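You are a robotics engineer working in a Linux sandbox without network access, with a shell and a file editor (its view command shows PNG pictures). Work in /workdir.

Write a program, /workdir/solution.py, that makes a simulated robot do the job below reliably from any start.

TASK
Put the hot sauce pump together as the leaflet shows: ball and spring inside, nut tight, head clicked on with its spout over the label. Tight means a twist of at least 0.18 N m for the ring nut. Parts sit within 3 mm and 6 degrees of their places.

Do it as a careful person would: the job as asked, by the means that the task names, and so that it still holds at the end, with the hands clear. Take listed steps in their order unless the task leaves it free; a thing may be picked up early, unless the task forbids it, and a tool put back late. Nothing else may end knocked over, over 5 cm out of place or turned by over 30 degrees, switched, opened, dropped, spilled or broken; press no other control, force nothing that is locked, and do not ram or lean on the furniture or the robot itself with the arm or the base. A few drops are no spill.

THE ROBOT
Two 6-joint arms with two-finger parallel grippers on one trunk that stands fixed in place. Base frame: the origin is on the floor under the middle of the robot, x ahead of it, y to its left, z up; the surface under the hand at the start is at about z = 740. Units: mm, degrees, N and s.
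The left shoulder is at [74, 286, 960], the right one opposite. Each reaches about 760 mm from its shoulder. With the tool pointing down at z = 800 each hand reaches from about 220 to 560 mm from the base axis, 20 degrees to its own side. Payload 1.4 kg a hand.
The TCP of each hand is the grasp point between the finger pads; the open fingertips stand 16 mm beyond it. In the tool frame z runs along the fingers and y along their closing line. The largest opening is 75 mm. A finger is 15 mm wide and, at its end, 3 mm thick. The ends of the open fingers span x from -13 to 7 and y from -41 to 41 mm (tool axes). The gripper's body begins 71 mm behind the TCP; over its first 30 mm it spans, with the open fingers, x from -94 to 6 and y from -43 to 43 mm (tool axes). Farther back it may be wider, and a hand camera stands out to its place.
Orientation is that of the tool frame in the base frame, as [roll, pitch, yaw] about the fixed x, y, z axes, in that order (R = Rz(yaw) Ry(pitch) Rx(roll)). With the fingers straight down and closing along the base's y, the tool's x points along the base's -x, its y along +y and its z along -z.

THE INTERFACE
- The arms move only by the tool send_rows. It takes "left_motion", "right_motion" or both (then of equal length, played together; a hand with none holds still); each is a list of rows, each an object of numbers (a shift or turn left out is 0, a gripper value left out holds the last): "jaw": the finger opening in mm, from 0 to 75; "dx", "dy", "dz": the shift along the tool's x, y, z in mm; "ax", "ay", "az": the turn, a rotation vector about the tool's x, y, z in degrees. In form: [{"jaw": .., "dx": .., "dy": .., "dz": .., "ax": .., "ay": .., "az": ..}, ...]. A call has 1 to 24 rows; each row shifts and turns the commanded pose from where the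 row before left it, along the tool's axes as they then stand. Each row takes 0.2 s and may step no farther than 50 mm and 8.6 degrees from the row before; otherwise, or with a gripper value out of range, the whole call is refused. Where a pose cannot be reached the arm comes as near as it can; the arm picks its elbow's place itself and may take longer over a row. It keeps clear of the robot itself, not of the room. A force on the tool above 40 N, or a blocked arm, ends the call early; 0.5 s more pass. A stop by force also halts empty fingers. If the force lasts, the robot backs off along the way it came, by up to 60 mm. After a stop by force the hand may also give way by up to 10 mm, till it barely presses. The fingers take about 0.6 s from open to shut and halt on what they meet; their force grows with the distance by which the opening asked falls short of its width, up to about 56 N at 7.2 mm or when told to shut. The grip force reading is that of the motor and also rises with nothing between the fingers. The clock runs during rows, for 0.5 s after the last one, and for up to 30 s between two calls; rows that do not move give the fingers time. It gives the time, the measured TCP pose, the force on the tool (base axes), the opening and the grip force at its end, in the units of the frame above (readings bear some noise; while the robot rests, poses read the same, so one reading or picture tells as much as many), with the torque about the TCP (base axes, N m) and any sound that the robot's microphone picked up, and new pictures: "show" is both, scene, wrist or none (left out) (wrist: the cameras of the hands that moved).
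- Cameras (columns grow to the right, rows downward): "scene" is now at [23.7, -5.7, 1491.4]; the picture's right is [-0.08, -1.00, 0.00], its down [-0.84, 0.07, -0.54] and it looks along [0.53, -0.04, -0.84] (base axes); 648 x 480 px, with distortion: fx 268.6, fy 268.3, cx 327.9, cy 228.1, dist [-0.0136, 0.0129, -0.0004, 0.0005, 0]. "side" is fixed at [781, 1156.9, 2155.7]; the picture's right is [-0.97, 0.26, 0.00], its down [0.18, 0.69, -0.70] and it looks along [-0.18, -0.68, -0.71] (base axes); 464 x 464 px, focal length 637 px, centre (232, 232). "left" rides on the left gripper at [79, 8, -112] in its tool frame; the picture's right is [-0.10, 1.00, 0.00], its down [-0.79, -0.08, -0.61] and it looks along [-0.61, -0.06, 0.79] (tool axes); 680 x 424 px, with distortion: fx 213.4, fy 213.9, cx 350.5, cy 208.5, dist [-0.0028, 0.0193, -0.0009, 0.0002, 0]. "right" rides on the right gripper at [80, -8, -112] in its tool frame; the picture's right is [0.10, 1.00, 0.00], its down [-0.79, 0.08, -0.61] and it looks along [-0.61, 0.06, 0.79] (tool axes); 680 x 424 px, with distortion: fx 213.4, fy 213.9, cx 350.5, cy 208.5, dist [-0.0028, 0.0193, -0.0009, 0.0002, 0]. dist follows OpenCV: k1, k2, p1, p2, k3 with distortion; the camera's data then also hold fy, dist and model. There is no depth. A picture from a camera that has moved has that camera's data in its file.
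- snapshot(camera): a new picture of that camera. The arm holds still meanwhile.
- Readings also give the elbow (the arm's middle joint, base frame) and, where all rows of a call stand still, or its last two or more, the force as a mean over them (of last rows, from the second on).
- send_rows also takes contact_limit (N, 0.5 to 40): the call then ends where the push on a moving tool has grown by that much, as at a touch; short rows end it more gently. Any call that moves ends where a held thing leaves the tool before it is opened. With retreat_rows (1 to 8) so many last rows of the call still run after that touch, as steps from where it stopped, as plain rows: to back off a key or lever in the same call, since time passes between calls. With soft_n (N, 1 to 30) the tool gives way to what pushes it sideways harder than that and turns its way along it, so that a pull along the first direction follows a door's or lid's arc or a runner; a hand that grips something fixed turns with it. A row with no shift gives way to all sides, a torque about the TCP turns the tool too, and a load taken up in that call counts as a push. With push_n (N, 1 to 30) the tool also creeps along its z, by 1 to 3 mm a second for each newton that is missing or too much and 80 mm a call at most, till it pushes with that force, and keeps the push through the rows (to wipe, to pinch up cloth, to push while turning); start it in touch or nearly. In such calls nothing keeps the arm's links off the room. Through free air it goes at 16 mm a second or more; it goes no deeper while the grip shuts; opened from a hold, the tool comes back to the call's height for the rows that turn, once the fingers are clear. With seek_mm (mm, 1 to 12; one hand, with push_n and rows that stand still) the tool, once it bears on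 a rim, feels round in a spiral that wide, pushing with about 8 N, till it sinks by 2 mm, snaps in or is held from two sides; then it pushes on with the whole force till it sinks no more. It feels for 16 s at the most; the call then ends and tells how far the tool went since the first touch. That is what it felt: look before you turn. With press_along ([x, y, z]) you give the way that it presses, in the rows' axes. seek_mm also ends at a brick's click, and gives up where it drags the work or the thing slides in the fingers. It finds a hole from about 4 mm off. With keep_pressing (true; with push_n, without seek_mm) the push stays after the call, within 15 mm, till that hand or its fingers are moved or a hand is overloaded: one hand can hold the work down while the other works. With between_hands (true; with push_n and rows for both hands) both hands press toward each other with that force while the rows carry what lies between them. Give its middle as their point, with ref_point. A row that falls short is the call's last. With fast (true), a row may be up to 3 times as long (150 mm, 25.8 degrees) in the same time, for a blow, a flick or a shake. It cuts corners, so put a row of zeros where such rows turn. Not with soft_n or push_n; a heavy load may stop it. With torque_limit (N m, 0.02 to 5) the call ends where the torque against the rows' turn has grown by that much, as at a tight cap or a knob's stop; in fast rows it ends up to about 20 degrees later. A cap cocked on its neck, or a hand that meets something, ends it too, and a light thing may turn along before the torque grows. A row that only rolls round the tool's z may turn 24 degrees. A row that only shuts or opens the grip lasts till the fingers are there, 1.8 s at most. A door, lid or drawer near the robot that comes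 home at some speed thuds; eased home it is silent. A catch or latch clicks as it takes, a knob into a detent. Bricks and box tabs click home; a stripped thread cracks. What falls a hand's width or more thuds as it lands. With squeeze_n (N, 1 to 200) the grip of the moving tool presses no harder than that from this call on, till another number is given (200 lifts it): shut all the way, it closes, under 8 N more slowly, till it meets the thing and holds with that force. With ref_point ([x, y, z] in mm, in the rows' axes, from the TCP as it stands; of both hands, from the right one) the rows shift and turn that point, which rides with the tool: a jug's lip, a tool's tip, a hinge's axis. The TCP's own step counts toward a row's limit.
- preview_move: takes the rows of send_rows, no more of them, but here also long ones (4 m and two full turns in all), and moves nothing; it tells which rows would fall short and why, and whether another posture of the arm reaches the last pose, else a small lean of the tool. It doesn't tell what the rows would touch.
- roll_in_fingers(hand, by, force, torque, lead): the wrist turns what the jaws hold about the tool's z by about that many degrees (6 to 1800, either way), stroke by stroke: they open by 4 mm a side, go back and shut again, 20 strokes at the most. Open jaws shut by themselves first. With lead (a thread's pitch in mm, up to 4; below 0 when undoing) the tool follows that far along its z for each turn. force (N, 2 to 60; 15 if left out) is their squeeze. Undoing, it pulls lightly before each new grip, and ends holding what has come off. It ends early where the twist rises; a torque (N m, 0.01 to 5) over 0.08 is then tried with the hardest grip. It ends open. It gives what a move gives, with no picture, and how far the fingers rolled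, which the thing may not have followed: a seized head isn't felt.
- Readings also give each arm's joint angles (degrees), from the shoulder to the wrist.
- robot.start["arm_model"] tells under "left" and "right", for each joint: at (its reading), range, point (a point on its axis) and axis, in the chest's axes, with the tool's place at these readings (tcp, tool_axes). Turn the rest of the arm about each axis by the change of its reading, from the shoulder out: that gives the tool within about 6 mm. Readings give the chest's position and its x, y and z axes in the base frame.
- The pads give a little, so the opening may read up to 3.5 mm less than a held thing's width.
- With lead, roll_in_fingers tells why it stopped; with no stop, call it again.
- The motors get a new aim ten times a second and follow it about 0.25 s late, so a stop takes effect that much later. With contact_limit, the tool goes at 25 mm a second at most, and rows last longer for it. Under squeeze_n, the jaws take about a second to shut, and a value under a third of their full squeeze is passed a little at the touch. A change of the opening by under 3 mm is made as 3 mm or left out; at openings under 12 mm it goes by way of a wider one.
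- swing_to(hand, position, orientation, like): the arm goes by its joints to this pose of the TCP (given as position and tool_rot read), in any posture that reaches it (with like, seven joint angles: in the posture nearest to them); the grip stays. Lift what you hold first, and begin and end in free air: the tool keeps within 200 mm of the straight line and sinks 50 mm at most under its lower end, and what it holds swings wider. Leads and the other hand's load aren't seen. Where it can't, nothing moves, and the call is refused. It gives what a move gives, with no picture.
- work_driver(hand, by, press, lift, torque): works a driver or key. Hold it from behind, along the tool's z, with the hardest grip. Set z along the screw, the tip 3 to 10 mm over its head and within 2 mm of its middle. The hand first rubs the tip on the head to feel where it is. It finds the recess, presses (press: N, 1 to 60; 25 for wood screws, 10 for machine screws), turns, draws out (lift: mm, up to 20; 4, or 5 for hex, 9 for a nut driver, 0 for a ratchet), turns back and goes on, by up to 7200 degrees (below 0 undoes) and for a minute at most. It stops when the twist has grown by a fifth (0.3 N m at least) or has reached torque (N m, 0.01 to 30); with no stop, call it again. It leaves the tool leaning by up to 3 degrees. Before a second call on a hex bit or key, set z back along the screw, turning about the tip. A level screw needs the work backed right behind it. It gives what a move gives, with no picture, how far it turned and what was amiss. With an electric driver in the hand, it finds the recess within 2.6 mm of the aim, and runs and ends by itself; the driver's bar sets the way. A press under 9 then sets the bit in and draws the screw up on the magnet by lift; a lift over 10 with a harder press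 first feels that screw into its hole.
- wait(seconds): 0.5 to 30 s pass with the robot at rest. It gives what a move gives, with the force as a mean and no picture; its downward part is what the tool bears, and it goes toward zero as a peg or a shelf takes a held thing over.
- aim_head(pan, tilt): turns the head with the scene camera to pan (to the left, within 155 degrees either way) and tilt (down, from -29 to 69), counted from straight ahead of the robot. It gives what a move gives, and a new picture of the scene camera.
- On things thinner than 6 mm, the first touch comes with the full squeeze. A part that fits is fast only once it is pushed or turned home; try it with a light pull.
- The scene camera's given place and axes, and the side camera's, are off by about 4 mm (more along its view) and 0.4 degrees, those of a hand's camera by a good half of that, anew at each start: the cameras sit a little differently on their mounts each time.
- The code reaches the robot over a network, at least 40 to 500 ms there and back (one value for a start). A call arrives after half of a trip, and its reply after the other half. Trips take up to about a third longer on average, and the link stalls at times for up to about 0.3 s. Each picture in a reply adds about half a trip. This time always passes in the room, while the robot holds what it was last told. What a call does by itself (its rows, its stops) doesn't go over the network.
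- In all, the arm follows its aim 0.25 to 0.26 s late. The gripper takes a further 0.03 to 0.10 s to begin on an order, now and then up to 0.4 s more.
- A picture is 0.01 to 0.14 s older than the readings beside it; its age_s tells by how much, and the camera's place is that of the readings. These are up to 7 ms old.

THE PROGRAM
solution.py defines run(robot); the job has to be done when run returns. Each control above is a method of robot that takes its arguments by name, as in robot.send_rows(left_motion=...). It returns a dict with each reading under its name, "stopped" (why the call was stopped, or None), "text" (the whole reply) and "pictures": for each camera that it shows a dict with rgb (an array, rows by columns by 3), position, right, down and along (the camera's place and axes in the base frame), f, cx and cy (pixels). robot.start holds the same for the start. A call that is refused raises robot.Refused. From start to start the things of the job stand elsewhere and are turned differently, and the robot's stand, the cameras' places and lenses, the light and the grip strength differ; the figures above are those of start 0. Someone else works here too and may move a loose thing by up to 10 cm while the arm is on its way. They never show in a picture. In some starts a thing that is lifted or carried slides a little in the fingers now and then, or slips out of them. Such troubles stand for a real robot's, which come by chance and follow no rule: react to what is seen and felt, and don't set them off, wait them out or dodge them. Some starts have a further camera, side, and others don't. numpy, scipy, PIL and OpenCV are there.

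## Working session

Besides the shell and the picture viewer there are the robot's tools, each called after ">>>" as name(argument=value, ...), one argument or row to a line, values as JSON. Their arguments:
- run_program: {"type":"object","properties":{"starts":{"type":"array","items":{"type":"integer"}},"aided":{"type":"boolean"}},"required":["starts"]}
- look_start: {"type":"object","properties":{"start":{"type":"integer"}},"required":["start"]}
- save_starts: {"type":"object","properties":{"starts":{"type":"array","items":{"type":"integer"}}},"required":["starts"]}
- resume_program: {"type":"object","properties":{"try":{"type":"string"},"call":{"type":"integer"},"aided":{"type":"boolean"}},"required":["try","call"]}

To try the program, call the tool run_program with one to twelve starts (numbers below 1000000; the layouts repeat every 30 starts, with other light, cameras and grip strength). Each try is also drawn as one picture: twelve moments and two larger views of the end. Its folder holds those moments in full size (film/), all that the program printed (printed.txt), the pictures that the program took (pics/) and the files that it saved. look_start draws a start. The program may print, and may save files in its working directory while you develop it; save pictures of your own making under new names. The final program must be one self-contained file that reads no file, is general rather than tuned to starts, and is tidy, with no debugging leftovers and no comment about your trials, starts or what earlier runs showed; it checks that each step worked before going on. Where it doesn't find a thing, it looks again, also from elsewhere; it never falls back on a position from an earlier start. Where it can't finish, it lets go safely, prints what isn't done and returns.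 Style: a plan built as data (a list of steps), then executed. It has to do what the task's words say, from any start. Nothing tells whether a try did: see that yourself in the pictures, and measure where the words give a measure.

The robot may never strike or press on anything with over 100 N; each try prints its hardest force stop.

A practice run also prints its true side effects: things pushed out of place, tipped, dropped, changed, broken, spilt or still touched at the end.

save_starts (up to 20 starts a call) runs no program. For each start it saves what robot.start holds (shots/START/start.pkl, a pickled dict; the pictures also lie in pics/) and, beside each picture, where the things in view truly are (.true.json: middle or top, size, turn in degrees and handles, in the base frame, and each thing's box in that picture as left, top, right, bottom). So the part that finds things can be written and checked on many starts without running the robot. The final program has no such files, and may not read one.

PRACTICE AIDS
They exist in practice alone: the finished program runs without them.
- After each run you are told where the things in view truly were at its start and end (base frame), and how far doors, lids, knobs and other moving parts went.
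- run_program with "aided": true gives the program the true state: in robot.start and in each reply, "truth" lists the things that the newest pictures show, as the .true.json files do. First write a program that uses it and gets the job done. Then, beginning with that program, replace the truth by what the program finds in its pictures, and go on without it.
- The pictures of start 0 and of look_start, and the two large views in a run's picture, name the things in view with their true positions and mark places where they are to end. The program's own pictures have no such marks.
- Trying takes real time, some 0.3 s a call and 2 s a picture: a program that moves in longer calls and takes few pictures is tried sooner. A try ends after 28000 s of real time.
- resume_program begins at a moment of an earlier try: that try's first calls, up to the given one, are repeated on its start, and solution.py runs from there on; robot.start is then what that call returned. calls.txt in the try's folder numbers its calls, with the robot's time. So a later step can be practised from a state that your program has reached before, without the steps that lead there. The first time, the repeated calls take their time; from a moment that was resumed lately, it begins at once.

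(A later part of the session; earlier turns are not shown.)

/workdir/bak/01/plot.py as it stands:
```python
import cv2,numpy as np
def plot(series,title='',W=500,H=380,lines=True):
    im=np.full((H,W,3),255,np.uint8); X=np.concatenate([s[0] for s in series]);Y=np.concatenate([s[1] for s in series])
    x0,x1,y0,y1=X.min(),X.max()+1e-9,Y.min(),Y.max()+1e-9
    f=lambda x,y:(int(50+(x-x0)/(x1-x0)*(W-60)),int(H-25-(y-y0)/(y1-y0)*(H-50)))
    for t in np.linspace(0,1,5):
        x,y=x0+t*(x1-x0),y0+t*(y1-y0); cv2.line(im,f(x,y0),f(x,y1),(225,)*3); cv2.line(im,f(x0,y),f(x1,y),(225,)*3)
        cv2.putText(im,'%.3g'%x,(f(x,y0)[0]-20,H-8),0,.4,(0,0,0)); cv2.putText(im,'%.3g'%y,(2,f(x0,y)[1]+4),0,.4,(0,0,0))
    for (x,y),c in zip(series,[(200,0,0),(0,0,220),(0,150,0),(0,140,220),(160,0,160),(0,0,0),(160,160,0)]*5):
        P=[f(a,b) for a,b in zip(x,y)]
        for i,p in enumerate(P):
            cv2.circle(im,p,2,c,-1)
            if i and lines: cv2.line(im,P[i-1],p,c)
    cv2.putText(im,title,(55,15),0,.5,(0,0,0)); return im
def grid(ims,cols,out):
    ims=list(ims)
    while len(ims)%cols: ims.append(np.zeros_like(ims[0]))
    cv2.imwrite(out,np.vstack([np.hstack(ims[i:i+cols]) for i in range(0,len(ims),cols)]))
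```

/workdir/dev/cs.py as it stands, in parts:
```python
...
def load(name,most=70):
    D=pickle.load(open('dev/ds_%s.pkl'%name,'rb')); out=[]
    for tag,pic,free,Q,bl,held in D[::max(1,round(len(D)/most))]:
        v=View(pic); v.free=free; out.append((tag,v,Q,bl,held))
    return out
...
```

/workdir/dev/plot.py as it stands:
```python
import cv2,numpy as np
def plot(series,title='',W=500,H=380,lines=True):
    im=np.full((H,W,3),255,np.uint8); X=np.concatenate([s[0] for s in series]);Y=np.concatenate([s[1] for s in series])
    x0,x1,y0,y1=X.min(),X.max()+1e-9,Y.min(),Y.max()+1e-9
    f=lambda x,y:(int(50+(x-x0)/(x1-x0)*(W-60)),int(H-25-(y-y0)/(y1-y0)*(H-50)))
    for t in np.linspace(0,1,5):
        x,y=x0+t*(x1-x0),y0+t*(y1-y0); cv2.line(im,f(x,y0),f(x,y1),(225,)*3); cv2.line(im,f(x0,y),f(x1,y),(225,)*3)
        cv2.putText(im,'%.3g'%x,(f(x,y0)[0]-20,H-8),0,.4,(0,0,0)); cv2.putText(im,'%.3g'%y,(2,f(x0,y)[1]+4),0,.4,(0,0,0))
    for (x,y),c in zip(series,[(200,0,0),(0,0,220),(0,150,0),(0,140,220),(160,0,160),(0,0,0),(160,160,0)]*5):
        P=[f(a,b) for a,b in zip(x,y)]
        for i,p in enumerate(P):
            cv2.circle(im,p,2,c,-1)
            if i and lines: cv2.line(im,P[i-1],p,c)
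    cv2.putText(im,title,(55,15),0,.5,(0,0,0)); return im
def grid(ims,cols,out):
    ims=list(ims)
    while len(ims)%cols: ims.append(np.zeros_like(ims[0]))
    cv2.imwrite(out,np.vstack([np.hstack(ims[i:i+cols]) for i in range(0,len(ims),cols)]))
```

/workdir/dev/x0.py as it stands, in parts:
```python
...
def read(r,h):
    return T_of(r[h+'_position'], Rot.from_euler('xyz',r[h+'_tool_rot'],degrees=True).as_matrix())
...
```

```bash
cd /workdir && cat src/l_handling.py
```

```text
# --------------------------------------------------------------------------- taking, carrying and putting down

IN_HAND = (0.8, 0.25, 0.8, 0.6, 1.5, 1.0)
PUT_DOWN = (3.0, 3.0, 0.15, 0.1, 0.1, 3.0)
PICK_TOLERANCE = (1.8, 2.5, 1.6)
JAR_FRICTION = 6.0


def first_in_reach(hand, poses):
    return next((pose for pose in poses if room_in_joints(posture_for(hand, pose)) > 0), poses[-1])


class Handler(Scout):
    def __init__(self, robot):
        super().__init__(robot)
        self.pinch = dict.fromkeys(HANDS)

    def expect(self, hand, name):
        """Make sure that the latest picture, or one from close by, shows a thing where it should be."""
        start = self.rig.target(hand)
        for shift in ((0, 0, 0), (12, 0, -10), (0, 10, -15)):
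            if any(shift):
                self.settle(hand, start @ frame(shift), fade=6)
            if self.eyes.scores.get(name, 0) > GOOD_FIT:
                return
        self.give_lost(name)

    def give_lost(self, name):
        if self.world.nodes[name].parent is None:
            self.lose(name)
        raise Trouble(f"the {name} is not where it was")

    def holds(self, hand):
        pinch = self.pinch[hand]
        return pinch is not None and max(pinch.width - 5, 0.4 * pinch.width) < self.rig.width(hand) < pinch.width + 3.5

    def close_on(self, name, move):
        """Bring the open fingers round a thing, watching it, and shut them."""
        hand, rig, world = move.hand, self.rig, self.world

        def tool(back=0.0):
            return world.pose(name) @ move.grip @ frame(-back * Z)

        rig.set_jaw(hand, wide_opening(move.pinch))
        self.go_to(hand, tool(HOVER))
        self.expect(hand, name)
        self.settle(hand, tool(HOVER / 2), fade=10)
        self.expect(hand, name)
        for attempt in range(6):
            scores = self.settle(hand, tool(), shake=0.9)
            miss = carry(inverse(world.pose(hand)), tool()[:3, 3])
            self.note("pick miss", miss)
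            if scores.get(name, 1) < GLIMPSE:
                self.give_lost(name)
            if (np.abs(miss) < np.multiply(PICK_TOLERANCE, 1 + 0.15 * attempt + (name == JAR))).all():
                break
        self.pinch[hand] = move.pinch
        rig.set_jaw(hand, 0, squeeze_n=move.pinch.squeeze)
        rig.hold(hand, 2)
        self.note("grip", rig.width(hand), rig.reply[hand + "_grip_force"])
        if not self.holds(hand):
            raise Trouble(f"the fingers did not close on the {name}")

    def pick(self, name, move):
        hand, rig, world = move.hand, self.rig, self.world
        self.close_on(name, move)
        pose, tool = world.pose(name), world.pose(hand)
        off_middle = carry(inverse(tool) @ pose, move.pinch.height * Z)[1]
        world.put(name, moved(pose, -off_middle * tool[:3, 1]), IN_HAND, hand)
        self.lift(hand, name)

    def lift(self, hand, name):
        """Raise the held thing straight up, until it is clear of all that it was in or on."""
        world, foot = self.world, self.world.pose(name)[:3, 3]
        tops = [world.pose(other)[2, 3] + KINDS[other].height for other in world.standing()
                if norm(flat(world.pose(other)[:3, 3] - foot)) < 20]
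        rise = max([LIFT] + [top + 15 - foot[2] for top in tops])
        poses = [moved(self.rig.target(hand), share * rise * Z) for share in np.linspace(1, 0, 11)]
        self.settle(hand, first_in_reach(hand, poses), pace=4, fade=6)
        self.check_hold(hand, name)

    def check_hold(self, hand, name):
        if not self.holds(hand):
            raise Trouble(f"the {name} slipped out of the fingers")

    def inspect(self, hand, name):
        """Make sure that the latest picture, or another, shows how the held thing sits in the fingers."""
        self.check_hold(hand, name)
        self.eyes.track(hand, name, closely=True)
        if self.eyes.scores.get(name, 0) < GOOD_FIT and name != BALL:
            self.world.slacken(name, 1.5)
            self.eyes.track(hand, name, closely=True)
            if self.eyes.scores.get(name, 0) < GOOD_FIT:
                raise Trouble(f"the {name} has slid in the fingers")

    def tool_for(self, hand, name, goal):
        """The tool pose that brings the held thing to the goal."""
        return goal @ inverse(self.world.nodes[name].pose)

    def miss(self, name, goal):
        return gap(self.world.pose(name), goal)

    def withdraw(self, hand, distance=HOVER):
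        """Draw the hand back along its fingers, or else straight up, and look."""
        start = self.rig.target(hand)
        ways = [start @ frame(-share * distance * Z) for share in (1, 0.6)] + [moved(start, 0.6 * distance * Z), start]
        self.rig.trim[hand] = np.zeros(6)
        return self.settle(hand, first_in_reach(hand, ways), pace=5, fade=4, shake=0.8)

    def let_go(self, hand, name, pose, spread, parent=None):
        """Open the fingers, draw back, and tell whether the thing is seen at this pose."""
        opening = wide_opening(self.pinch[hand])
        self.rig.set_jaw(hand, min(self.pinch[hand].width + 8, opening))
        self.rig.set_jaw(hand, opening)
        self.pinch[hand] = None
        self.world.put(name, pose, spread, parent)
        return self.withdraw(hand).get(name, 0) > GOOD_FIT

    def set_down(self, hand, name, goal):
        def above(height):
            return moved(goal, height * Z)

        self.go_to(hand, self.tool_for(hand, name, above(LIFT - 5)))
        self.check_hold(hand, name)
        self.eyes.track(hand, name, closely=True)
        self.settle(hand, self.tool_for(hand, name, above(7)), fade=10)
        for depth in (0.5, 2.5, 5, 8):
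            self.rig.ease(hand, self.tool_for(hand, name, above(-depth)), pace=2, shake=0.7, fade=6, show="wrist")
            self.eyes.study(hand)
            self.note("set down", self.miss(name, goal))
            if self.miss(name, goal)[2] < 1:
                break
        if not self.let_go(hand, name, moved(goal, flat(self.miss(name, goal))), PUT_DOWN):
            self.expect(hand, name)

    def relay(self, name, hands, **options):
        """Stand a thing at a free place near these hands."""
        self.locate(name)
        move = self.planner.relay(name, hands, **options)
        if not move.hand:
            raise Trouble(f"neither hand can move the {name}")
        self.note("relay", name, move.hand, move.cost, move.goal()[:2, 3], angle_between(move.grip[:3, 2], -Z))
        self.pick(name, move)
        self.set_down(move.hand, name, move.goal())

    def drag_jar(self, end):
        """Slide the jar toward a place, as far as one grip on its wall takes it."""
        rig, world, move = self.rig, self.world, self.planner.best_drag(end)
        if not move.hand:
            raise Trouble("neither hand can reach the jar")
        hand = move.hand
        self.note("drag", hand, move.cost, move.grip[:3, 3], angle_between(move.grip[:3, 2], -Z), move.goal()[:2, 3])
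        self.close_on(JAR, move)
        start, grip = world.pose(hand), inverse(world.pose(hand)) @ world.pose(JAR)
        way = flat(move.goal()[:3, 3] - world.pose(JAR)[:3, 3])
        count, lag = math.ceil(norm(way) / 45), np.zeros(3)
        for share in np.minimum(np.arange(1, count + 2) / count, 1):
            pose = moved(start, share * way)
            force = JAR_FRICTION * unit(way) + 2 * Z + 0.2 * lag
            rig.ease(hand, pose, pace=5, shake=0.6, fade=2, force=force)
            world.put(JAR, on_table(world.pose(hand) @ grip), ON_TABLE)
            behind = flat(gap(pose, world.pose(hand)))
            self.note("dragged", gap(pose, world.pose(hand)), force, rig.reply[hand + "_wrist_force"])
            lag += behind
            if norm(behind) > 45 or norm(lag) > 80 or not self.holds(hand):
                break
        rig.goal[hand] = world.posture(hand)
        rig.ease(hand, rig.target(hand), fade=8)
        if not self.let_go(hand, JAR, on_table(world.pose(hand) @ grip), ON_TABLE):
            self.expect(hand, JAR)

    def fetch_jar(self):
        """Bring the jar to where an arm can stand over it; parts in its way are stood aside first."""
        for _ in range(12):
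            self.locate(JAR)
            pose = self.world.pose(JAR)
            stops, blocking = self.planner.jar_path()
            self.note("jar path", np.array(stops)[:, :2].tolist(), blocking)
            ahead = [stop for stop in stops if norm(stop - pose[:3, 3]) > 20]
            if not ahead:
                return
            if blocking:
                lane = [self.planner.obstacle(JAR, frame(place, pose[:3, :3]))
                        for a, b in zip(stops, stops[1:]) for place in np.linspace(a, b, int(norm(b - a) / 30) + 2)]
                self.relay(blocking[0], HANDS, reserved=lane)
            else:
                self.drag_jar(ahead[0])
        raise Trouble("the jar does not come within reach")

    def recover(self):
        """After trouble: put down what is still held, and take the hands out of the way."""
        for hand in HANDS:
            name = self.world.held_by(hand)
            self.rig.hold(hand)
            if name and self.holds(hand):
                self.rig.anchor(hand)
                self.lift(hand, name)
                self.set_down(hand, name, self.planner.resting_place(hand, name))
            elif not self.is_parked(hand):
                if name:
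                    self.lose(name)
                if self.pinch[hand]:
                    self.rig.set_jaw(hand, max(wide_opening(self.pinch[hand]), self.rig.width(hand) + 8))
                self.pinch[hand] = None
                self.withdraw(hand)
                self.rig.anchor(hand)
```

```bash
cd /workdir && cat src/m_assembly.py src/n_main.py; cat dev/hook.py dev/d1.py dev/ed.py dev/sm.sh dev/lg.sh build.sh
```

```text
# --------------------------------------------------------------------------- putting the pump together

BLOCKED = 5.2           # a part that stays this far above its aim rests on something
JUST_RELEASED = (1.5, 1.5, 3.0, 1.5, 1.5, 3.0)
SEATED = (0.6, 0.6, 0.3, 0.2, 0.2, 4.0)
# Parts whose outline is lost in the barrel: the radius and height of a ring in there that each of them lights up,
# and how bright that ring is then at least, against the barrel's wall.
INSIDE = {BALL: (3.0, 18.0, 0.4), SPRING: (11.5, 29.0, 0.54)}
NUT_TORQUE = 0.25
NUT_PITCH = 3.0
NUT_LEVELS = (25.0, 16.0)       # on the thread's start, and home
HEAD_PUSHES = (10, 16, 21, 25, 29, 33, 37, 44, 52, 60)
SPOUT_PLAY = 2.5


@dataclass
class Fitting:
    """How a part goes to its place. Each level is a height of the part's foot in the frame of its base."""
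    part: str
    base: str
    mouth: float            # the level at which it is lined up, just short of entering
    play: float             # how far off the axis it may be there
    way: tuple              # the levels that it has to get down to
    further: tuple          # levels that it is taken to if it goes freely; it drops the rest of the way
    seat: float
    guide: str = None       # the part on whose axis it is lined up, if that is not its base
    steepest: float = 20.0  # the tool's greatest tilt


class Worker(Handler):
    def __init__(self, robot):
        super().__init__(robot)
        self.released = np.zeros(3)     # how far off its seat's axis the latest part was let go
        self.entered = set()            # the parts that were last let go at their places
        self.clicked = False

    def level(self, base, height, spin=0.0, guide=None):
        """The upright pose at a level, in line with the middle of the guide's top, turned from the jar by the spin."""
        world, guide = self.world, guide or base
        place = flat(carry(world.pose(guide), KINDS[guide].height * Z)) + (world.pose(base)[2, 3] + height) * Z
        return frame(place, on_table(world.pose(JAR))[:3, :3] @ turn(spin * Z))

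    def fetch(self, fitting):
        """A move that takes a part to its place; where there is none, the part is first stood within easy reach."""
        name, last = fitting.part, (fitting.mouth, *fitting.way, *fitting.further)[-1]
        goals = [self.level(fitting.base, last, spin) for spin in np.arange(0, 360, KINDS[name].symmetry or 360)]

        def direct(pose):
            return self.planner.best_move(name, pose, goals, fitting.mouth - last + 20, fitting.steepest)

        for _ in range(4):
            self.locate(name)
            move = direct(self.world.pose(name))
            if move.hand:
                return move
            hands = [hand for hand in HANDS if reach_to(hand, goals[0][:3, 3]) < 450]
            self.relay(name, hands or HANDS, onward=lambda pose: direct(pose).cost)
        raise Trouble(f"the {name} cannot be brought to the jar")

    def insert(self, fitting, move):
        """Line the held part up and lower it, trying again where it catches."""
        hand, name, root = move.hand, fitting.part, self.world.root(JAR)
        spin = turn_of(self.level(JAR, 0)[:3, :3].T @ move.goal()[:3, :3])[2]

        def goal(height):
            return self.level(fitting.base, height, spin, fitting.guide)

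        def bring(height, **options):
            """Ease the part to a level; gives what it misses that by."""
            self.rig.ease(hand, self.tool_for(hand, name, goal(height)), show="wrist", **options)
            if height >= fitting.mouth:
                self.rig.learn_sag(hand)
            self.eyes.study(hand, name if name in INSIDE else None)
            self.check_hold(hand, name)
            self.note("brought", height, self.miss(name, goal(height)))
            return self.miss(name, goal(height))

        def sinks(height):
            return bring(height, pace=1.5, shake=0.9, fade=6)[2] < BLOCKED

        def feels_in(height):
            self.rig.feel_down(hand)
            self.eyes.look(hand)
            return sinks(height)

        for attempt in range(5):
            vantage = self.planner.vantage(hand, name, self.tool_for(hand, name, goal(fitting.mouth + 20)))
            score = self.go_to(hand, vantage).get(root, 0)
            self.inspect(hand, name)
            bring(fitting.mouth + 20, pace=10, fade=8)
            if max(score, self.eyes.scores.get(root, 0)) < GOOD_FIT:
                self.lose(root)
                raise Trouble("the jar is not where it was")
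            for tries in range(8):
                miss = bring(fitting.mouth)
                if norm(miss[:2]) < fitting.play * (1 + 0.1 * tries) and abs(miss[2]) < 3:
                    break
            if all(sinks(height) or (attempt and feels_in(height)) for height in fitting.way):
                all(map(sinks, fitting.further))
                return
            bring(fitting.mouth + 20, pace=3)
        raise Trouble(f"the {name} does not go in")

    def press_home(self, hand, fitting):
        """Press the held head down, harder and harder, until it clicks on."""
        rig, name, seat = self.rig, fitting.part, self.level(fitting.base, fitting.seat)
        tool, rig.sounds = self.tool_for(hand, name, seat), ""
        for push in HEAD_PUSHES:
            try:
                rig.ease(hand, tool, shake=0.3, fade=4, force=-push * Z)
            except Trouble:
                rig.anchor(hand)
            self.note("pressed", push, rig.reply[hand + "_wrist_force"], rig.sounds)
            self.check_hold(hand, name)
            if "snap" in rig.sounds or "click" in rig.sounds:
                break
        else:
            self.settle(hand, moved(tool, 9 * Z), pace=2)
            if self.miss(name, self.level(fitting.base, fitting.seat))[2] > BLOCKED:
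                raise Trouble(f"the {name} does not click on")
        self.clicked = True
        self.world.put(name, self.level(fitting.base, fitting.seat), JUST_RELEASED, fitting.base)
        rig.ease(hand, moved(tool, Z), fade=8)

    def install(self, fitting):
        """Take a part to its place and let go of it there."""
        name, world, move = fitting.part, self.world, self.fetch(fitting)
        self.note("fit", name, move.hand, move.cost, angle_between(move.grip[:3, 2], -Z))
        self.entered.discard(name)
        self.pick(name, move)
        try:
            self.insert(fitting, move)
            if name == HEAD:
                self.press_home(move.hand, fitting)
        except Trouble:
            off_axis = flat(self.miss(name, self.level(fitting.base, 0))) if fitting.base in world.known() else 99 * X
            if self.holds(move.hand) or norm(off_axis) > 12:
                raise
            print(f"The {name} slipped out over its place.")
        seat = self.level(fitting.base, fitting.seat)
        self.released = np.clip(flat(self.miss(name, seat)), -0.8, 0.8)
        self.entered.add(name)
        self.eyes.ignored |= {name} & set(INSIDE)
        self.let_go(move.hand, name, moved(seat, self.released), JUST_RELEASED, fitting.base)

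    def shows_inside(self, name):
        """Look straight down the barrel; tells whether a part shows in it."""
        world, top, options = self.world, self.level(BARREL, 104)[:3, 3], []
        for hand in HANDS:
            axes = pointing(HEADINGS[:, None], (-10, -20)).reshape(-1, 3, 3)
            tools = frames(top + 140 * Z - axes @ world.nodes[camera_of(hand)].pose[:3, 3], axes)
            costs = self.planner.costs(hand, tools, 0, OPEN, self.planner.obstacles())
            options.append((costs.min() + 5 * self.is_parked(hand), hand, tools[costs.argmin()]))
        cost, hand, tool = min(options, key=lambda option: option[0])
        if not np.isfinite(cost):
            return False
        self.go_to(hand, tool)
        view, barrel = self.eyes.view, world.seen_from(BARREL, camera_of(hand))[0]
        radius, height, least = INSIDE[name]
        ring, wall = (sampled(view.colour, view.pixels(carry(barrel, r * spokes(24) + z * Z))).mean()
                      for r, z in ((radius, height), (14.2, 70)))
        self.note("inside", name, ring / wall, wall)
        return ring > least * wall

    def shows_outside(self, name):
        """Tell whether the latest picture, or one of a few others, shows a part about where it should be."""
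        top = carry(self.world.pose(name), (KINDS[name].height + 6) * Z)
        if self.eyes.scores.get(name, 0) < GLIMPSE:
            for stop in self.best_outlooks(top[None], 2):
                self.tour([stop])
                if self.eyes.scores.get(name, 0) > GLIMPSE:
                    break
        return self.eyes.scores.get(name, 0) > GLIMPSE

    def confirm(self, fitting):
        """Make sure that a part is seen on its seat."""
        name, world = fitting.part, self.world
        seen = self.shows_inside(name) if name in INSIDE else self.shows_outside(name)
        miss = self.miss(name, self.level(fitting.base, fitting.seat))
        amiss = norm(miss[:3]) > 6 or norm(miss[3:5]) > (2.5 if name == LID else 7)
        self.note("confirm", name, seen, self.eyes.scores.get(name), miss)
        self.eyes.ignored.discard(name)
        if not seen:
            self.lose(name)
            raise Trouble(f"the {name} does not show at its place")
        if (amiss and self.eyes.scores.get(name, 0) > 0.48) or (name == HEAD and not self.clicked):
            world.put(name, world.pose(name), JUST_RELEASED)
            raise Trouble(f"the {name} does not sit right")

    def fit(self, fitting):
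        """Put a part in its place; one that was let go there and is nowhere else is in, even if it does not show.
        Once the lid is on, the jar and the parts are tracked by it."""
        name, world = fitting.part, self.world
        self.locate(world.root(JAR))
        if name not in self.entered or name in (LID, HEAD) or self.search(name):
            if world.nodes[name].parent != fitting.base:
                self.install(fitting)
            if name != HEAD or not self.clicked:
                self.confirm(fitting)
        if name == LID:
            jar = on_table(world.pose(LID))
            world.put(LID, moved(jar, fitting.seat * Z), ON_TABLE)
            world.put(JAR, jar, np.full(6, 0.01), LID)
        else:
            world.put(name, moved(self.level(fitting.base, fitting.seat), self.released), SEATED, fitting.base)
        self.eyes.ignored |= {JAR, name} - {LID, BARREL, HEAD}

    def roll_nut(self, hand, degrees):
        """Turn the nut between the fingers; tells whether its twist has stopped them."""
        rig, world = self.rig, self.world
        reply = rig.take(rig.robot.roll_in_fingers(
            hand=hand, by=degrees, force=25, torque=NUT_TORQUE, lead=math.copysign(NUT_PITCH, degrees)))
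        rig.lose_aim(hand)
        rig.anchor(hand)
        height = world.nodes[NUT].pose[2, 3] - math.copysign(reply["fingers rolled"], degrees) * NUT_PITCH / 360
        world.nodes[NUT].pose[2, 3] = np.clip(height, NUT_LEVELS[1], NUT_LEVELS[0])
        self.note("rolled", reply["fingers rolled"], height, rig.sounds)
        return "twist" in (reply["stopped"] or "")

    def tighten(self):
        """Screw the nut down until its twist stops the fingers twice running; if it binds early, back it off."""
        rig, world, stops = self.rig, self.world, 0
        self.locate(LID)
        hand = min(HANDS, key=lambda hand: reach_to(hand, world.pose(NUT)[:3, 3]))
        axes = pointing(bearing(world.pose(NUT)[:3, 3] - SHOULDER[hand]), 0)

        def tool(above=0.0):
            return frame(carry(world.pose(NUT), (KINDS[NUT].height + above) * Z), axes)

        def centre():
            for _ in range(3):
                self.settle(hand, tool())
                if norm(gap(world.pose(hand), tool())[:3]) < 2:
                    break

        rig.set_jaw(hand, OPEN)
        self.go_to(hand, tool(HOVER))
        self.expect(hand, LID)
        for _ in range(9):
            centre()
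            stops = stops + 1 if self.roll_nut(hand, 300) else 0
            if self.eyes.look(hand).get(LID, 0) < GOOD_FIT:
                rig.set_jaw(hand, OPEN)
                self.withdraw(hand)
                self.expect(hand, LID)
            if stops == 2:
                break
        cocked = stops == 2 and world.nodes[NUT].pose[2, 3] > NUT_LEVELS[1] + 3.5
        if cocked:
            centre()
            self.roll_nut(hand, -120 - (NUT_LEVELS[0] - world.nodes[NUT].pose[2, 3]) * 360 / NUT_PITCH)
        rig.set_jaw(hand, OPEN)
        self.settle(hand, tool())
        self.withdraw(hand)
        if cocked or stops < 2:
            raise Trouble("the nut binds early" if cocked else "the nut does not tighten")

    def aim_spout(self):
        """Look at the spout from above, and turn the head while it is not over the label."""
        rig, world = self.rig, self.world
        for _ in range(4):
            self.locate(LID)
            move = self.planner.best_move(HEAD, world.pose(HEAD), [self.level(HEAD, 0)], 0, 20)
            if not move.hand:
                raise Trouble("neither hand can reach the head")
            self.go_to(move.hand, world.pose(HEAD) @ move.grip @ frame(-HOVER * Z))
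            self.expect(move.hand, HEAD)
            self.note("spout", self.miss(HEAD, self.level(HEAD, 0)), world.nodes[HEAD].pose[:3, 3])
            if abs(self.miss(HEAD, self.level(HEAD, 0))[5]) < SPOUT_PLAY:
                return
            self.close_on(HEAD, move)
            tool = self.level(HEAD, 0) @ inverse(world.pose(HEAD)) @ world.pose(move.hand)
            rig.ease(move.hand, tool)
            self.let_go(move.hand, HEAD, self.level(HEAD, 0), SEATED, LID)
        raise Trouble("the spout does not stay over the label")

    def clear_hands(self):
        for hand in HANDS:
            self.park(hand)

    def give_up(self):
        self.recover()
        self.clear_hands()


# --------------------------------------------------------------------------- the job

ATTEMPTS = 6


@dataclass
class Step:
    what: str
    skill: callable
    fitting: Fitting = None


PLAN = [
    Step("find the parts", Worker.survey),
    Step("bring the jar within reach", Worker.fetch_jar),
    Step("put the lid on the jar", Worker.fit,
         Fitting(LID, JAR, mouth=118, play=1.0, way=(106,), further=(), seat=105)),
    Step("put the barrel into the lid", Worker.fit,
         Fitting(BARREL, LID, mouth=35, play=1.2, way=(22, 9, -3, -16), further=(-35, -55), seat=-71)),
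    Step("drop the ball into the barrel", Worker.fit,
         Fitting(BALL, BARREL, mouth=108, play=2.0, way=(), further=(), seat=11, steepest=50)),
    Step("put the spring into the barrel", Worker.fit,
         Fitting(SPRING, BARREL, mouth=109, play=1.0, way=(96,), further=(87,), seat=31)),
    Step("put the plunger into the barrel", Worker.fit,
         Fitting(PLUNGER, BARREL, mouth=109, play=0.7, way=(96, 84), further=(72,), seat=71)),
    Step("set the ring nut on the neck", Worker.fit,
         Fitting(NUT, LID, mouth=86, play=0.7, way=(70, 55, 38, 23), further=(), seat=25, guide=PLUNGER)),
    Step("tighten the ring nut", Worker.tighten),
    Step("put the portion collar over the rod", Worker.fit,
         Fitting(COLLAR, LID, mouth=86, play=0.8, way=(73, 56, 43), further=(37,), seat=37)),
    Step("click the head on", Worker.fit,
         Fitting(HEAD, LID, mouth=86, play=0.6, way=(73,), further=(), seat=66)),
    Step("turn the spout over the label", Worker.aim_spout),
    Step("take the hands away", Worker.clear_hands),
]


def carry_out(worker, step):
    """Try a step until it works, recovering in between; tells whether it did."""
    for attempt in range(ATTEMPTS):
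        try:
            if attempt:
                worker.recover()
            step.skill(worker, *[step.fitting] if step.fitting else [])
            return True
        except (Trouble, worker.rig.robot.Refused, ValueError) as trouble:
            print(f"{step.what}: {trouble}")
    return False


def run(robot):
    worker = Worker(robot)
    for index, step in enumerate(PLAN):
        if not carry_out(worker, step):
            print("Not done: " + "; ".join(step.what for step in PLAN[index:]) + ".")
            carry_out(worker, Step("let go and take the hands away", Worker.give_up))
            return
    print("The pump is together.")

# ======================= development hooks
import sys, os, pickle, time, traceback
np.set_printoptions(precision=2, suppress=True, linewidth=170)
NAME={'steel sauce jar':JAR,'pump lid':LID,'pump barrel':BARREL,'valve ball':BALL,'pump spring':SPRING,'pump plunger':PLUNGER,'ring nut':NUT,'portion collar':COLLAR,'spout head':HEAD,'drying board':BOARD,'pump leaflet':LEAFLET}
def tpose(t):
    T=frame([*t['centre'][:2],t['foot_top_z'][0]],turn(Z*t['yaw']))
    if t['name']=='pump leaflet': return T@frame([0,-96.5,0])
    return T@frame([0,42.5,0]) if t['name']=='spout head' else T
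import types
_m=sys.modules['sol']=types.ModuleType('sol')
for _k,_v in list(globals().items()):
    if isinstance(_v,type) and _v.__module__==__name__: _v.__module__='sol'; setattr(_m,_k,_v)
class Dev: studying=False; n=0; calls=0; truth={}; log=[]; fits={}; worker=None; keep=True
class Proxy:
    def __init__(s,r): s._r=r; s.start=r.start; s.Refused=r.Refused; s.upd(r.start)
    def upd(s,x):
        for t in x.get('truth',[]) or []: Dev.truth[NAME.get(t['name'],t['name'])]=t
    def __getattr__(s,k):
        f=getattr(s._r,k)
        def g(**a):
            Dev.calls+=1; x=f(**a); s.upd(x)
            import re
            m=re.findall(r'(?im)^.*(?:sound|heard|click|thud|crack).*$',x.get('text',''))
            if m: print('   SOUND',m)
            if x.get('stopped'): print('   STOPPED',k,x['stopped'])
            return x
        return g
def tt(*names): return ' | '.join('%s %s z%s yaw%s tilt%s'%(n,[int(c) for c in Dev.truth[n]['centre'][:2]],[int(c) for c in Dev.truth[n]['foot_top_z']],Dev.truth[n]['yaw'],Dev.truth[n]['tilt']) for n in names if n in Dev.truth)
Candidate.__repr__=lambda c:'(%d %d %d m%.2f s%.2f%s)'%(*c.pose[:3,3],c.match,c.score,' L'*int(is_lying(c.pose)))
def _note(self,*a): print('  [%d %.0fs]'%(Dev.calls,self.rig.reply['clock']),*a); sys.stdout.flush()
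Scout.note=_note
_fit=World.fit
def _f(self,view,hand,name,shape=None):
    f=_fit(self,view,hand,name,shape)
    if name not in Dev.fits or not Dev.studying: Dev.fits[name]=f
    elif f.score>max(Dev.fits[name].score+.07,.5): print('      shifted',name,'%.2f->%.2f'%(Dev.fits[name].score,f.score),gap(f.pose,Dev.fits[name].pose)); Dev.fits[name]=f
    return f
World.fit=_f
_study=Eyes.study
def _s(self,hand,*a,**k):
    Dev.fits={}; Dev.n+=1
    if Dev.keep: pickle.dump((hand,{k:v for k,v in self.rig.reply.items() if k!='pictures'}|{'pictures':{hand:self.rig.reply['pictures'][hand]}},self.world),open('w%03d.pkl'%Dev.n,'wb'))
    Dev.studying=True; r=_study(self,hand,*a,**k); v=self.view; Dev.studying=False
    im=cv2.resize((255*(v.colour[:,:,::-1]/255.)**.75).astype(np.uint8),None,fx=2,fy=2,interpolation=cv2.INTER_CUBIC)
    for n,f in Dev.fits.items():
        if f.edges is None: continue
        for p in f.edges.pixels*2+.5: cv2.circle(im,tuple((p*8).astype(int)),7,(0,255,0) if f.score>GOOD_FIT else (255,0,255),-1,cv2.LINE_AA,3)
    cv2.imwrite('o%03d.jpg'%Dev.n,im[::-1,::-1],[1,88])
    print('    pic',Dev.n,hand[0],' '.join('%s %.2f'%x for x in self.scores.items())); return r
Eyes.study=_s
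def _bare(v):
    v=copy.copy(v); v.__dict__={k:x for k,x in v.__dict__.items() if k in ('focal','centre','lens','free')}; return v
def ckpt(w,tag):
    r=w.rig.robot; w.rig.robot=None; v=w.eyes.view; w.eyes.view=None; ov=w.eyes.open_view; w.eyes.open_view={h:_bare(x) for h,x in ov.items()}
    pickle.dump(w,open('ck_%s.pkl'%tag,'wb')); w.rig.robot=r; w.eyes.view=v; w.eyes.open_view=ov; print('CKPT',tag,'call',Dev.calls); sys.stdout.flush()
def restore(robot,path):
    w=pickle.load(open(path,'rb')); w.rig.robot=robot; return w
def begin(robot):
    sys.stdout=open('out.txt','w',buffering=1); return Proxy(robot)
def from_truth(w):
    for n,t in Dev.truth.items():
        if n in KINDS and n not in w.world.known(): w.world.put(n,tpose(t),ON_TABLE)
_sag=Rig.learn_sag
def _ls(self,hand):
    0 and print('      sag goal',self.goal[hand].round(0),'short',self.goal[hand]-self.world.joints[hand]-self.world.error[hand][:6],'trim',self.trim[hand]); _sag(self,hand)
Rig.learn_sag=_ls
def refresh(w):
    w.rig.hold('right',show='both')
    for n in w.world.known():
        if w.world.nodes[n].parent is None and n in Dev.truth and norm(tpose(Dev.truth[n])[:2,3]-w.world.pose(n)[:2,3])>25: print('MOVED',n); w.world.put(n,tpose(Dev.truth[n]),ON_TABLE)


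_carry_out=carry_out
def carry_out(worker,step):
    print('=====',step.what); t=time.process_time(); r=_carry_out(worker,step)
    n=step.fitting.part if step.fitting else HEAD if 'spout' in step.what else JAR
    print('  TRUTH',tt(*(KINDS if step in (PLAN[0],PLAN[-1]) else dict.fromkeys([n,JAR,PLUNGER if n in (NUT,COLLAR,HEAD) else n,NUT if 'nut' in step.what else n]))).replace(' | ','\n     | ' if step in (PLAN[0],PLAN[-1]) else ' | '),'cpu %.0f'%(time.process_time()-t))
    if step is PLAN[0]: print('  FOUND',' | '.join('%s %s'%(k,worker.world.pose(k)[:2,3].round()) for k in worker.world.known()))
    if step in PLAN: ckpt(worker,str(PLAN.index(step)))
    return r
for _c,_k,_i in ((Handler,'pick',0),(Handler,'set_down',1),(Handler,'drag_jar',None)):
    def _w(f=getattr(_c,_k),k=_k,i=_i):
        def g(self,*a,**kw):
            try: return f(self,*a,**kw)
            finally: print('   after',k,tt(JAR if i is None else a[i]))
        return g
    setattr(_c,_k,_w())
_ti=Trouble.__init__
def _tinit(s,*a): _ti(s,*a); print('  !! TROUBLE',*a,'@',' < '.join(f.name for f in traceback.extract_stack()[-2:-8:-1] if f.name not in ('g','_s')))
Trouble.__init__=_tinit
_rec=Handler.recover
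def _r2(self):
    e=sys.exc_info(); print('  recover; truth:',tt(*[n for n in KINDS if n not in (LEAFLET,BOARD)])); return _rec(self)
Handler.recover=_r2
_run=run
def run(robot):
    robot=begin(robot)
    try: _run(robot)
    except Exception: traceback.print_exc(file=sys.stdout)
import os; os.chdir('/workdir')
def sub(path,a,b):
    import glob
    path=glob.glob('src/%s*'%path)[0] if len(path)==1 else path
    s=open(path).read(); assert s.count(a)==1,(path,s.count(a),a); open(path,'w').write(s.replace(a,b))
def cut(path,a,b,new):
    import glob
    path=glob.glob('src/%s*'%path)[0] if len(path)==1 else path
    s=open(path).read(); i=s.index(a); j=s.index(b,i) if b else len(s); open(path,'w').write(s[:i]+new+s[j:])
# sm.sh run [starts] : one-screen summary
for d in /workdir/runs/$1_start${2:-*}; do echo "### $d"; grep -E 'TROUBLE|Traceback|Error|Not done|together|slipped|SOUND|inside|confirm|spout \[|STOPPED send' $d/out.txt | sed -E 's/  +/ /g; s/\[ /[/g; s/([0-9]\.[0-9][0-9])[0-9]+/\1/g' | cut -c1-${W:-170}; done
# lg.sh run start [from-regex] [to-regex]
f=$(ls -d /workdir/runs/$1_start$2)/out.txt
sed -n "/${3:-.}/,/${4:-ZZZZ}/p" $f | sed -E 's/  +/ /g; s/\[ /[/g' | grep -v '^CKPT' | cut -c1-${W:-200}
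#!/bin/bash
# build.sh [dev files...]
cd /workdir; cat src/*.py "$@" > solution.py; python - <<'P'
s=open('/workdir/solution.py').read().rstrip('\n')+'\n'; open('/workdir/solution.py','w').write(s); compile(s,'solution.py','exec'); print(len(s.splitlines()),'lines')
P
```

```bash
cd /workdir && W=220 bash dev/lg.sh 026 37 "tighten the ring" | head -70; grep -n "roll_in" runs/026_start37/calls.txt | head -20; W=220 bash dev/lg.sh 026 31 "tighten the ring" "portion collar" | grep -v pic | head -40
```

```text
===== tighten the ring nut
 pic 148 l lid 0.91 head 0.64 collar 0.91
 pic 149 l lid 0.94 head 0.70 collar 0.91
 pic 150 l lid 0.95 head 0.77 collar 0.92
 pic 151 l lid 0.95 head 0.66 collar 0.93
 [312 1136s] rolled 300.0 22.50394120690214 thud
 pic 152 l lid 0.67 board 0.63
 pic 153 l lid 0.93 head 0.75 collar 0.92
 [318 1214s] rolled 300.0 20.00394120690214 thud
 pic 154 l lid 0.63 head 0.81 collar 0.80
 pic 155 l lid 0.97 head 0.75 collar 0.93
 STOPPED roll_in_fingers the arm has no room for the strokes
 [323 1264s] rolled 141.0 18.82894120690214 thud
 pic 156 l lid 0.71 board 0.75
 pic 157 l lid 0.98 head 0.76 collar 0.90
 pic 158 l lid 0.51 head 0.73 collar 0.93
 pic 159 l lid 0.52 head 0.72 collar 0.92
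 STOPPED roll_in_fingers the arm has no room for the strokes
 [332 1330s] rolled 124.0 17.795607873568805 thud
 pic 160 l lid 0.17 board 0.60
 pic 161 l lid 0.19 board 0.66
 pic 162 l lid 0.20 board 0.60
 pic 163 l lid 0.18 board 0.66
 !! TROUBLE the lid is not where it was @ give_lost < expect < tighten < carry_out < carry_out < run
tighten the ring nut: the lid is not where it was
 recover; truth: lid [333, 14] z[851, 885] yaw-18.0 tilt2 | jar [316, 23] z[740, 853] yaw-177.0 tilt0 | nut [333, 14] z[871, 894] yaw58.0 tilt2 | head [544, 154] z[740, 769] yaw17.0 tilt0 | collar [453, 198] z[740, 754] 
 pic 164 l 
 pic 165 l head 0.77
 pic 166 l 
 pic 167 r 
 pic 168 r 
 pic 169 r 
 [348 1379s] found lid [(327 13 845 m0.42 s0.53), (320 38 845 m0.36 s0.36), (326 12 845 m0.39 s0.34), (319 21 845 m0.35 s0.12)]
 pic 170 l 
 pic 171 l collar 0.79
 pic 172 l 
 pic 173 r head 0.67 collar 0.65
 [358 1416s] found lid [(327 14 845 m0.47 s0.58), (334 36 845 m0.37 s0.25), (334 -15 845 m0.33 s0.20), (325 21 845 m0.34 s0.15)]
 shifted head 0.15->0.57 [9.34 -11.36 -2.57 0.6 1.43 -0.8 ]
 pic 174 l head 0.57 collar 0.73
 shifted head 0.00->0.81 [-1.65 -15.08 -3.36 1.22 -1.2 0.66]
 pic 175 l lid 0.60 head 0.81 collar 0.89
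 pic 176 l board 0.57
 pic 177 r lid 0.64 board 0.00
 [368 1454s] label vote 0.08965760184007289
 pic 178 l lid 0.72 head 0.65 collar 0.86
 pic 179 l lid 0.70 head 0.74 collar 0.91
 pic 180 l lid 0.71 head 0.70 collar 0.91
 [378 1545s] rolled 183.0 16.270607873568807 thud
 pic 181 l lid 0.11 board 0.65
 pic 182 l lid 0.11 board 0.66
 pic 183 l lid 0.11 board 0.67
 pic 184 l lid 0.08 board 0.69
 !! TROUBLE the lid is not where it was @ give_lost < expect < tighten < carry_out < carry_out < run
tighten the ring nut: the lid is not where it was
 recover; truth: lid [339, 14] z[853, 883] yaw-26.0 tilt0 | jar [316, 23] z[740, 853] yaw-177.0 tilt0 | nut [339, 14] z[871, 892] yaw-122.0 tilt0 | head [544, 154] z[740, 769] yaw17.0 tilt0 | collar [453, 198] z[740, 754
 pic 185 l 
 pic 186 l head 0.84
 pic 187 l 
 pic 188 r 
 pic 189 r 
 pic 190 r 
 [394 1595s] found lid [(334 12 845 m0.43 s0.60), (335 13 845 m0.38 s0.42), (326 37 845 m0.39 s0.36), (364 42 845 m0.35 s0.14)]
 pic 191 l head 0.58 collar 0.76
 pic 192 l lid 0.63 head 0.76 collar 0.84
 pic 193 l board 0.58
 shifted board 0.00->0.64 [0.01 -5.64 3.66 -0.15 0.41 0.23]
 pic 194 r lid 0.61 board 0.64
 [404 1632s] label vote 0.07810207445084957
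 pic 195 l lid 0.73 head 0.66 collar 0.92
311:311 1135.3 s roll_in_fingers
317:317 1212.3 s roll_in_fingers
322:322 1262.3 s roll_in_fingers
331:331 1328.7 s roll_in_fingers
377:377 1543.6 s roll_in_fingers
414:414 1699.0 s roll_in_fingers
451:451 1854.4 s roll_in_fingers
490:490 2022.9 s roll_in_fingers
533:533 2182.8 s roll_in_fingers
538:538 2252.8 s roll_in_fingers
545:545 2305.1 s roll_in_fingers
554:554 2378.1 s roll_in_fingers
564:564 2451.9 s roll_in_fingers
===== tighten the ring nut
 [318 994s] rolled 300.0 22.503898063997326 thud
 STOPPED roll_in_fingers the grip shut on nothing
 [323 1087s] rolled 290.0 20.087231397330658 thud
 [330 1179s] rolled 280.0 17.753898063997326 thud
 [339 1261s] rolled 300.0 15.253898063997326 thud
 STOPPED roll_in_fingers the twist at the wrist rose to the torque asked for
 [347 1326s] rolled 214.0 14.216666666666667 thud
 STOPPED roll_in_fingers the twist at the wrist rose to the torque asked for
 [352 1350s] rolled 1.0 15.991666666666667 thud
 TRUTH jar [310, 49] z[740, 853] yaw78.0 tilt0 | nut [310, 48] z[861, 882] yaw-139.0 tilt0 cpu 3
===== put the portion collar over the rod
```

```bash
cd /workdir && W=200 bash dev/lg.sh 026 32 "drop the ball" | head -90
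```

```text
===== drop the ball into the barrel
 [143 453s] fit ball left 24.93510661449555 45.0
 pic 68 l board 0.45 nut 0.60 plunger 0.68 spring 0.40 ball 0.36
 shifted spring 0.47->0.54 [5.97 -0.29 8.58 0.04 0.16 -0.22]
 pic 69 l board 0.45 nut 0.59 plunger 0.70 spring 0.54 ball 0.21
 shifted ball 0.21->0.51 [1.26 0.66 7.17 -0. -0. 0.01]
 pic 70 l board 0.44 nut 0.63 plunger 0.72 spring 0.52 ball 0.51
 pic 71 l board 0.38 nut 0.68 plunger 0.63 spring 0.29 ball 0.34
 [150 478s] pick miss [10.95 3.16 1.73]
 pic 72 l board 0.37 nut 0.65 plunger 0.61 spring 0.29 ball 0.21
 [151 482s] pick miss [10.83 3.27 0.85]
 !! TROUBLE the ball is not where it was @ give_lost < close_on < pick < install < fit
 after pick ball [349, -268] z[754, 768] yaw-26.0 tilt0
drop the ball into the barrel: the ball is not where it was
 recover; truth: lid [464, 174] z[845, 875] yaw-146.0 tilt0 | jar [465, 174] z[740, 853] yaw34.0 tilt0 | nut [533, -423] z[740, 761] yaw-32.0 tilt0 | head [556, 259] z[740, 769] yaw-15.0 tilt0 | colla
 pic 73 l board 0.46 nut 0.56 plunger 0.69 spring 0.40
 shifted spring 0.14->0.71 [-2.82 -5.51 -5.52 0.05 0.15 -0.07]
 pic 74 r board 0.77 plunger 0.75 spring 0.71
 pic 75 r board 0.70 nut 0.79 spring 0.52
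 pic 76 r board 0.74 nut 0.83 plunger 0.82 spring 0.67
 pic 77 r board 0.75 plunger 0.77 spring 0.55
 pic 78 r board 0.78 nut 0.87 collar 0.86 plunger 0.74 spring 0.64
 [163 516s] found ball [(346 -268 753 m0.75 s0.84)]
 [163 516s] fit ball left 24.097706904247968 45.0
 shifted ball 0.31->0.54 [-1.34 1.01 10.22 -0.01 0. 0.03]
 pic 79 l board 0.45 nut 0.59 plunger 0.76 spring 0.48 ball 0.54
 pic 80 l board 0.45 nut 0.60 spring 0.35 ball 0.27
 pic 81 l board 0.40 nut 0.68 spring 0.45 ball 0.15
 pic 82 l board 0.49 nut 0.61 plunger 0.75 spring 0.42 ball 0.45
 pic 83 l board 0.45 nut 0.59 plunger 0.73 spring 0.44 ball 0.27
 [174 552s] pick miss [8.07 0.1 0.96]
 pic 84 l board 0.43 nut 0.59 plunger 0.71 spring 0.46 ball 0.13
 [175 556s] pick miss [8.01 0.15 1.41]
 !! TROUBLE the ball is not where it was @ give_lost < close_on < pick < install < fit
 after pick ball [349, -266] z[753, 769] yaw-25.0 tilt6
drop the ball into the barrel: the ball is not where it was
 recover; truth: lid [464, 174] z[845, 875] yaw-146.0 tilt0 | jar [465, 174] z[740, 853] yaw34.0 tilt0 | nut [533, -423] z[740, 761] yaw-32.0 tilt0 | head [556, 259] z[740, 769] yaw-15.0 tilt0 | colla
 pic 85 l board 0.48 nut 0.60 plunger 0.74 spring 0.43
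 pic 86 r board 0.63 nut 0.81 plunger 0.78 spring 0.66
 pic 87 r board 0.75 plunger 0.68 spring 0.76
 pic 88 r board 0.72 nut 0.85 plunger 0.80 spring 0.65
 pic 89 r board 0.78 plunger 0.83 spring 0.58
 pic 90 r board 0.75 plunger 0.74 spring 0.57
 [187 592s] found ball [(346 -269 753 m0.83 s0.82)]
 [187 592s] fit ball left 24.388394966274888 45.0
 pic 91 l board 0.44 nut 0.63 plunger 0.69 spring 0.35 ball 0.27
 pic 92 l board 0.42 spring 0.28 ball 0.17
 pic 93 l board 0.47 plunger 0.59 spring 0.49 ball 0.42
 pic 94 l board 0.44 plunger 0.70 spring 0.47 ball 0.29
 pic 95 l board 0.41 spring 0.44 ball 0.48
 shifted nut 0.65->0.72 [-0.77 0.45 0.61 -0.06 0.05 -0.14]
 pic 96 l board 0.43 nut 0.65 plunger 0.63 spring 0.33 ball 0.22
 [199 630s] pick miss [13.36 2.48 2.95]
 pic 97 l board 0.44 nut 0.71 plunger 0.63 spring 0.31 ball 0.22
 [200 634s] pick miss [13.27 2.52 2.12]
 pic 98 l board 0.42 nut 0.68 plunger 0.66 spring 0.30 ball 0.23
 [201 639s] pick miss [13.22 2.76 1.38]
 pic 99 l board 0.42 nut 0.68 plunger 0.65 spring 0.34 ball 0.50
 [202 643s] pick miss [6.77 3.93 4.48]
 pic 100 l board 0.42 nut 0.71 plunger 0.67 spring 0.35 ball 0.47
 [203 648s] pick miss [-3.66 1.4 16.63]
 pic 101 l board 0.49 plunger 0.76 spring 0.35 ball 0.41
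 [204 653s] pick miss [-0.62 0.22 5.36]
 [206 658s] grip 5.7 21.3
 !! TROUBLE the fingers did not close on the ball @ close_on < pick < install < fit < carry_out
 after pick ball [348, -265] z[752, 770] yaw-24.0 tilt13
drop the ball into the barrel: the fingers did not close on the ball
 recover; truth: lid [464, 174] z[845, 875] yaw-146.0 tilt0 | jar [465, 174] z[740, 853] yaw34.0 tilt0 | nut [533, -423] z[740, 761] yaw-32.0 tilt0 | head [556, 259] z[740, 769] yaw-15.0 tilt0 | colla
 pic 102 l board 0.47 nut 0.62 plunger 0.72 spring 0.28 ball 0.35
 [211 667s] fit ball right 28.447575372594237 45.0
 pic 103 r board 0.61 nut 0.77 plunger 0.64 spring 0.49 ball 0.00
 pic 104 r board 0.61 nut 0.77 plunger 0.64 spring 0.38 ball 0.00
 pic 105 r board 0.66 nut 0.80 plunger 0.64 spring 0.53 ball 0.00
 !! TROUBLE the ball is not where it was @ give_lost < expect < close_on < pick < install
 after pick ball [348, -264] z[751, 771] yaw-23.0 tilt20
drop the ball into the barrel: the ball is not where it was
 recover; truth: lid [464, 174] z[845, 875] yaw-146.0 tilt0 | jar [465, 174] z[740, 853] yaw34.0 tilt0 | nut [533, -423] z[740, 761] yaw-32.0 tilt0 | head [556, 259] z[740, 769] yaw-15.0 tilt0 | colla
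 pic 106 r board 0.64 nut 0.82 plunger 0.71 spring 0.53
 pic 107 r board 0.73 nut 0.89 plunger 0.79 spring 0.62
 pic 108 r board 0.65 nut 0.86 plunger 0.77 spring 0.46
 pic 109 r board 0.75 plunger 0.79 spring 0.68
 pic 110 r board 0.70 nut 0.88 plunger 0.79 spring 0.55
 pic 111 r board 0.79 nut 0.88 collar 0.88 plunger 0.71 spring 0.62
 [230 718s] found ball [(347 -267 753 m0.80 s0.82)]
 [230 718s] fit ball left 24.409486438725015 45.0
 pic 112 l board 0.45 nut 0.70 plunger 0.73 spring 0.40 ball 0.29
 pic 113 l board 0.45 spring 0.41 ball 0.23
 pic 114 l board 0.47 plunger 0.68 spring 0.50 ball 0.31
 !! TROUBLE the ball is not where it was @ give_lost < expect < close_on < pick < install
 after pick ball [348, -264] z[751, 771] yaw-23.0 tilt20
```

```bash
cd /workdir && cat dev/base.py | head -40; cat > /tmp/q.py <<'E'
import sys; sys.argv=['x']
exec(open('/workdir/dev/base.py').read())
import pickle
for run,ns in (('026_start37',(151,152,153,154,155,156,157,158,159,160)),):
    for n in ns:
        h,r,w=pickle.load(open('/workdir/runs/%s/w%03d.pkl'%(run,n),'rb'))
        print(n,h,np.round(r[h+'_position']),np.round(r[h+'_tool_rot']),np.round(r[h+'_joint angles']),r[h+'_width'])
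E
python /tmp/q.py; sed -n 308,335p runs/026_start37/calls.txt
```

```text
import sys,glob,pickle,time,os
sys.path.insert(0,'/workdir/dev')
_ns=globals()
for _f in sorted(glob.glob('/workdir/src/*.py'))+['/workdir/dev/hook.py']: exec(compile(open(_f).read(),_f,'exec'),_ns)
from plot import grid,plot
def rundir(r): return '/workdir/runs/%s_start%s'%tuple(r.split(':'))
def shot(r,n):
    h,rep,w=pickle.load(open('%s/w%03d.pkl'%(rundir(r),n),'rb')); v=View(rep['pictures'][h])
    v.cover([carry(inverse(w.nodes[camera_of(h)].pose),x) for x in gripper_hulls(rep[h+'_width'])]); return h,rep,w,v
def draw(v,fit,size=250,g=.7,text=None,dots=True):
    if fit.edges is None: return np.zeros((size,size,3),np.uint8)
    u=fit.edges.pixels; c=(u.min(0)+u.max(0))/2; h=(u.max(0)-u.min(0)).max()/2+8; k=size/2/h
    M=np.array([[-k,0,size/2+k*c[0]],[0,-k,size/2+k*c[1]]]); im=cv2.warpAffine((255*(v.colour[:,:,::-1]/255.)**g).astype(np.uint8),M,(size,size),flags=cv2.INTER_CUBIC)
    for p in u@M[:,:2].T+M[:,2] if dots else []: cv2.circle(im,tuple((p*8).astype(int)),7,(0,255,0),-1,cv2.LINE_AA,3)
    cv2.putText(im,text or '%.2f'%fit.score,(3,14),0,.5,(0,255,255)); return im
def survey_of(s):
    f=sorted(glob.glob('/workdir/runs/*_start%d/survey.pkl'%s))[0]; log,fr,tr=pickle.load(open(f,'rb')); return log,tr
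151 left [316.  23. 892.] [-178.   -0.  131.] [47. 36.  0. 78. 67. 88. -2.] 74.7
152 left [316.  17. 885.] [180.   3.  56.] [ 53.  29.   0.  90.  60.  87. -71.] 75.0
153 left [315.  25. 889.] [-178.   -0.  131.] [47. 36.  0. 79. 66. 88. -2.] 75.0
154 left [316.  24. 876.] [-179.   -0.  160.] [44. 35.  0. 83. 62. 89. 24.] 75.0
155 left [316.  23. 888.] [-178.   -0.  131.] [47. 36.  0. 79. 66. 88. -2.] 75.0
156 left [320.  20. 876.] [-180.    3.   28.] [  52.   26.    0.   96.   59.   88. -100.] 47.9
157 left [314.  24. 882.] [-178.   -1.  131.] [47. 36.  0. 79. 65. 88. -2.] 47.9
158 left [320.  22. 887.] [-178.    0.  131.] [46. 36.  0. 78. 66. 88. -2.] 47.9
159 left [321.  21. 887.] [-178.    0.  131.] [46. 36.  0. 78. 66. 88. -2.] 47.9
160 left [336.  12. 882.] [178.   0.  26.] [  52.   27.    0.   94.   58.   89. -102.] 49.4
308 1046.3 s send_rows
309 1050.7 s send_rows
310 1055.2 s send_rows
311 1135.3 s roll_in_fingers
312 1136.4 s swing_to
313 1137.6 s send_rows
314 1143.8 s send_rows
315 1149.6 s send_rows
316 1154.2 s send_rows
317 1212.3 s roll_in_fingers
318 1213.5 s swing_to
319 1214.6 s send_rows
320 1220.8 s send_rows
321 1224.0 s send_rows
322 1262.3 s roll_in_fingers
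323 1263.5 s swing_to
324 1264.6 s send_rows
325 1270.7 s send_rows
326 1276.5 s send_rows
327 1282.2 s send_rows
328 1285.6 s send_rows
329 1290.2 s send_rows
330 1294.9 s send_rows
331 1328.7 s roll_in_fingers
332 1329.8 s swing_to
333 1331.0 s send_rows
334 1333.3 s send_rows
335 1337.1 s send_rows
```

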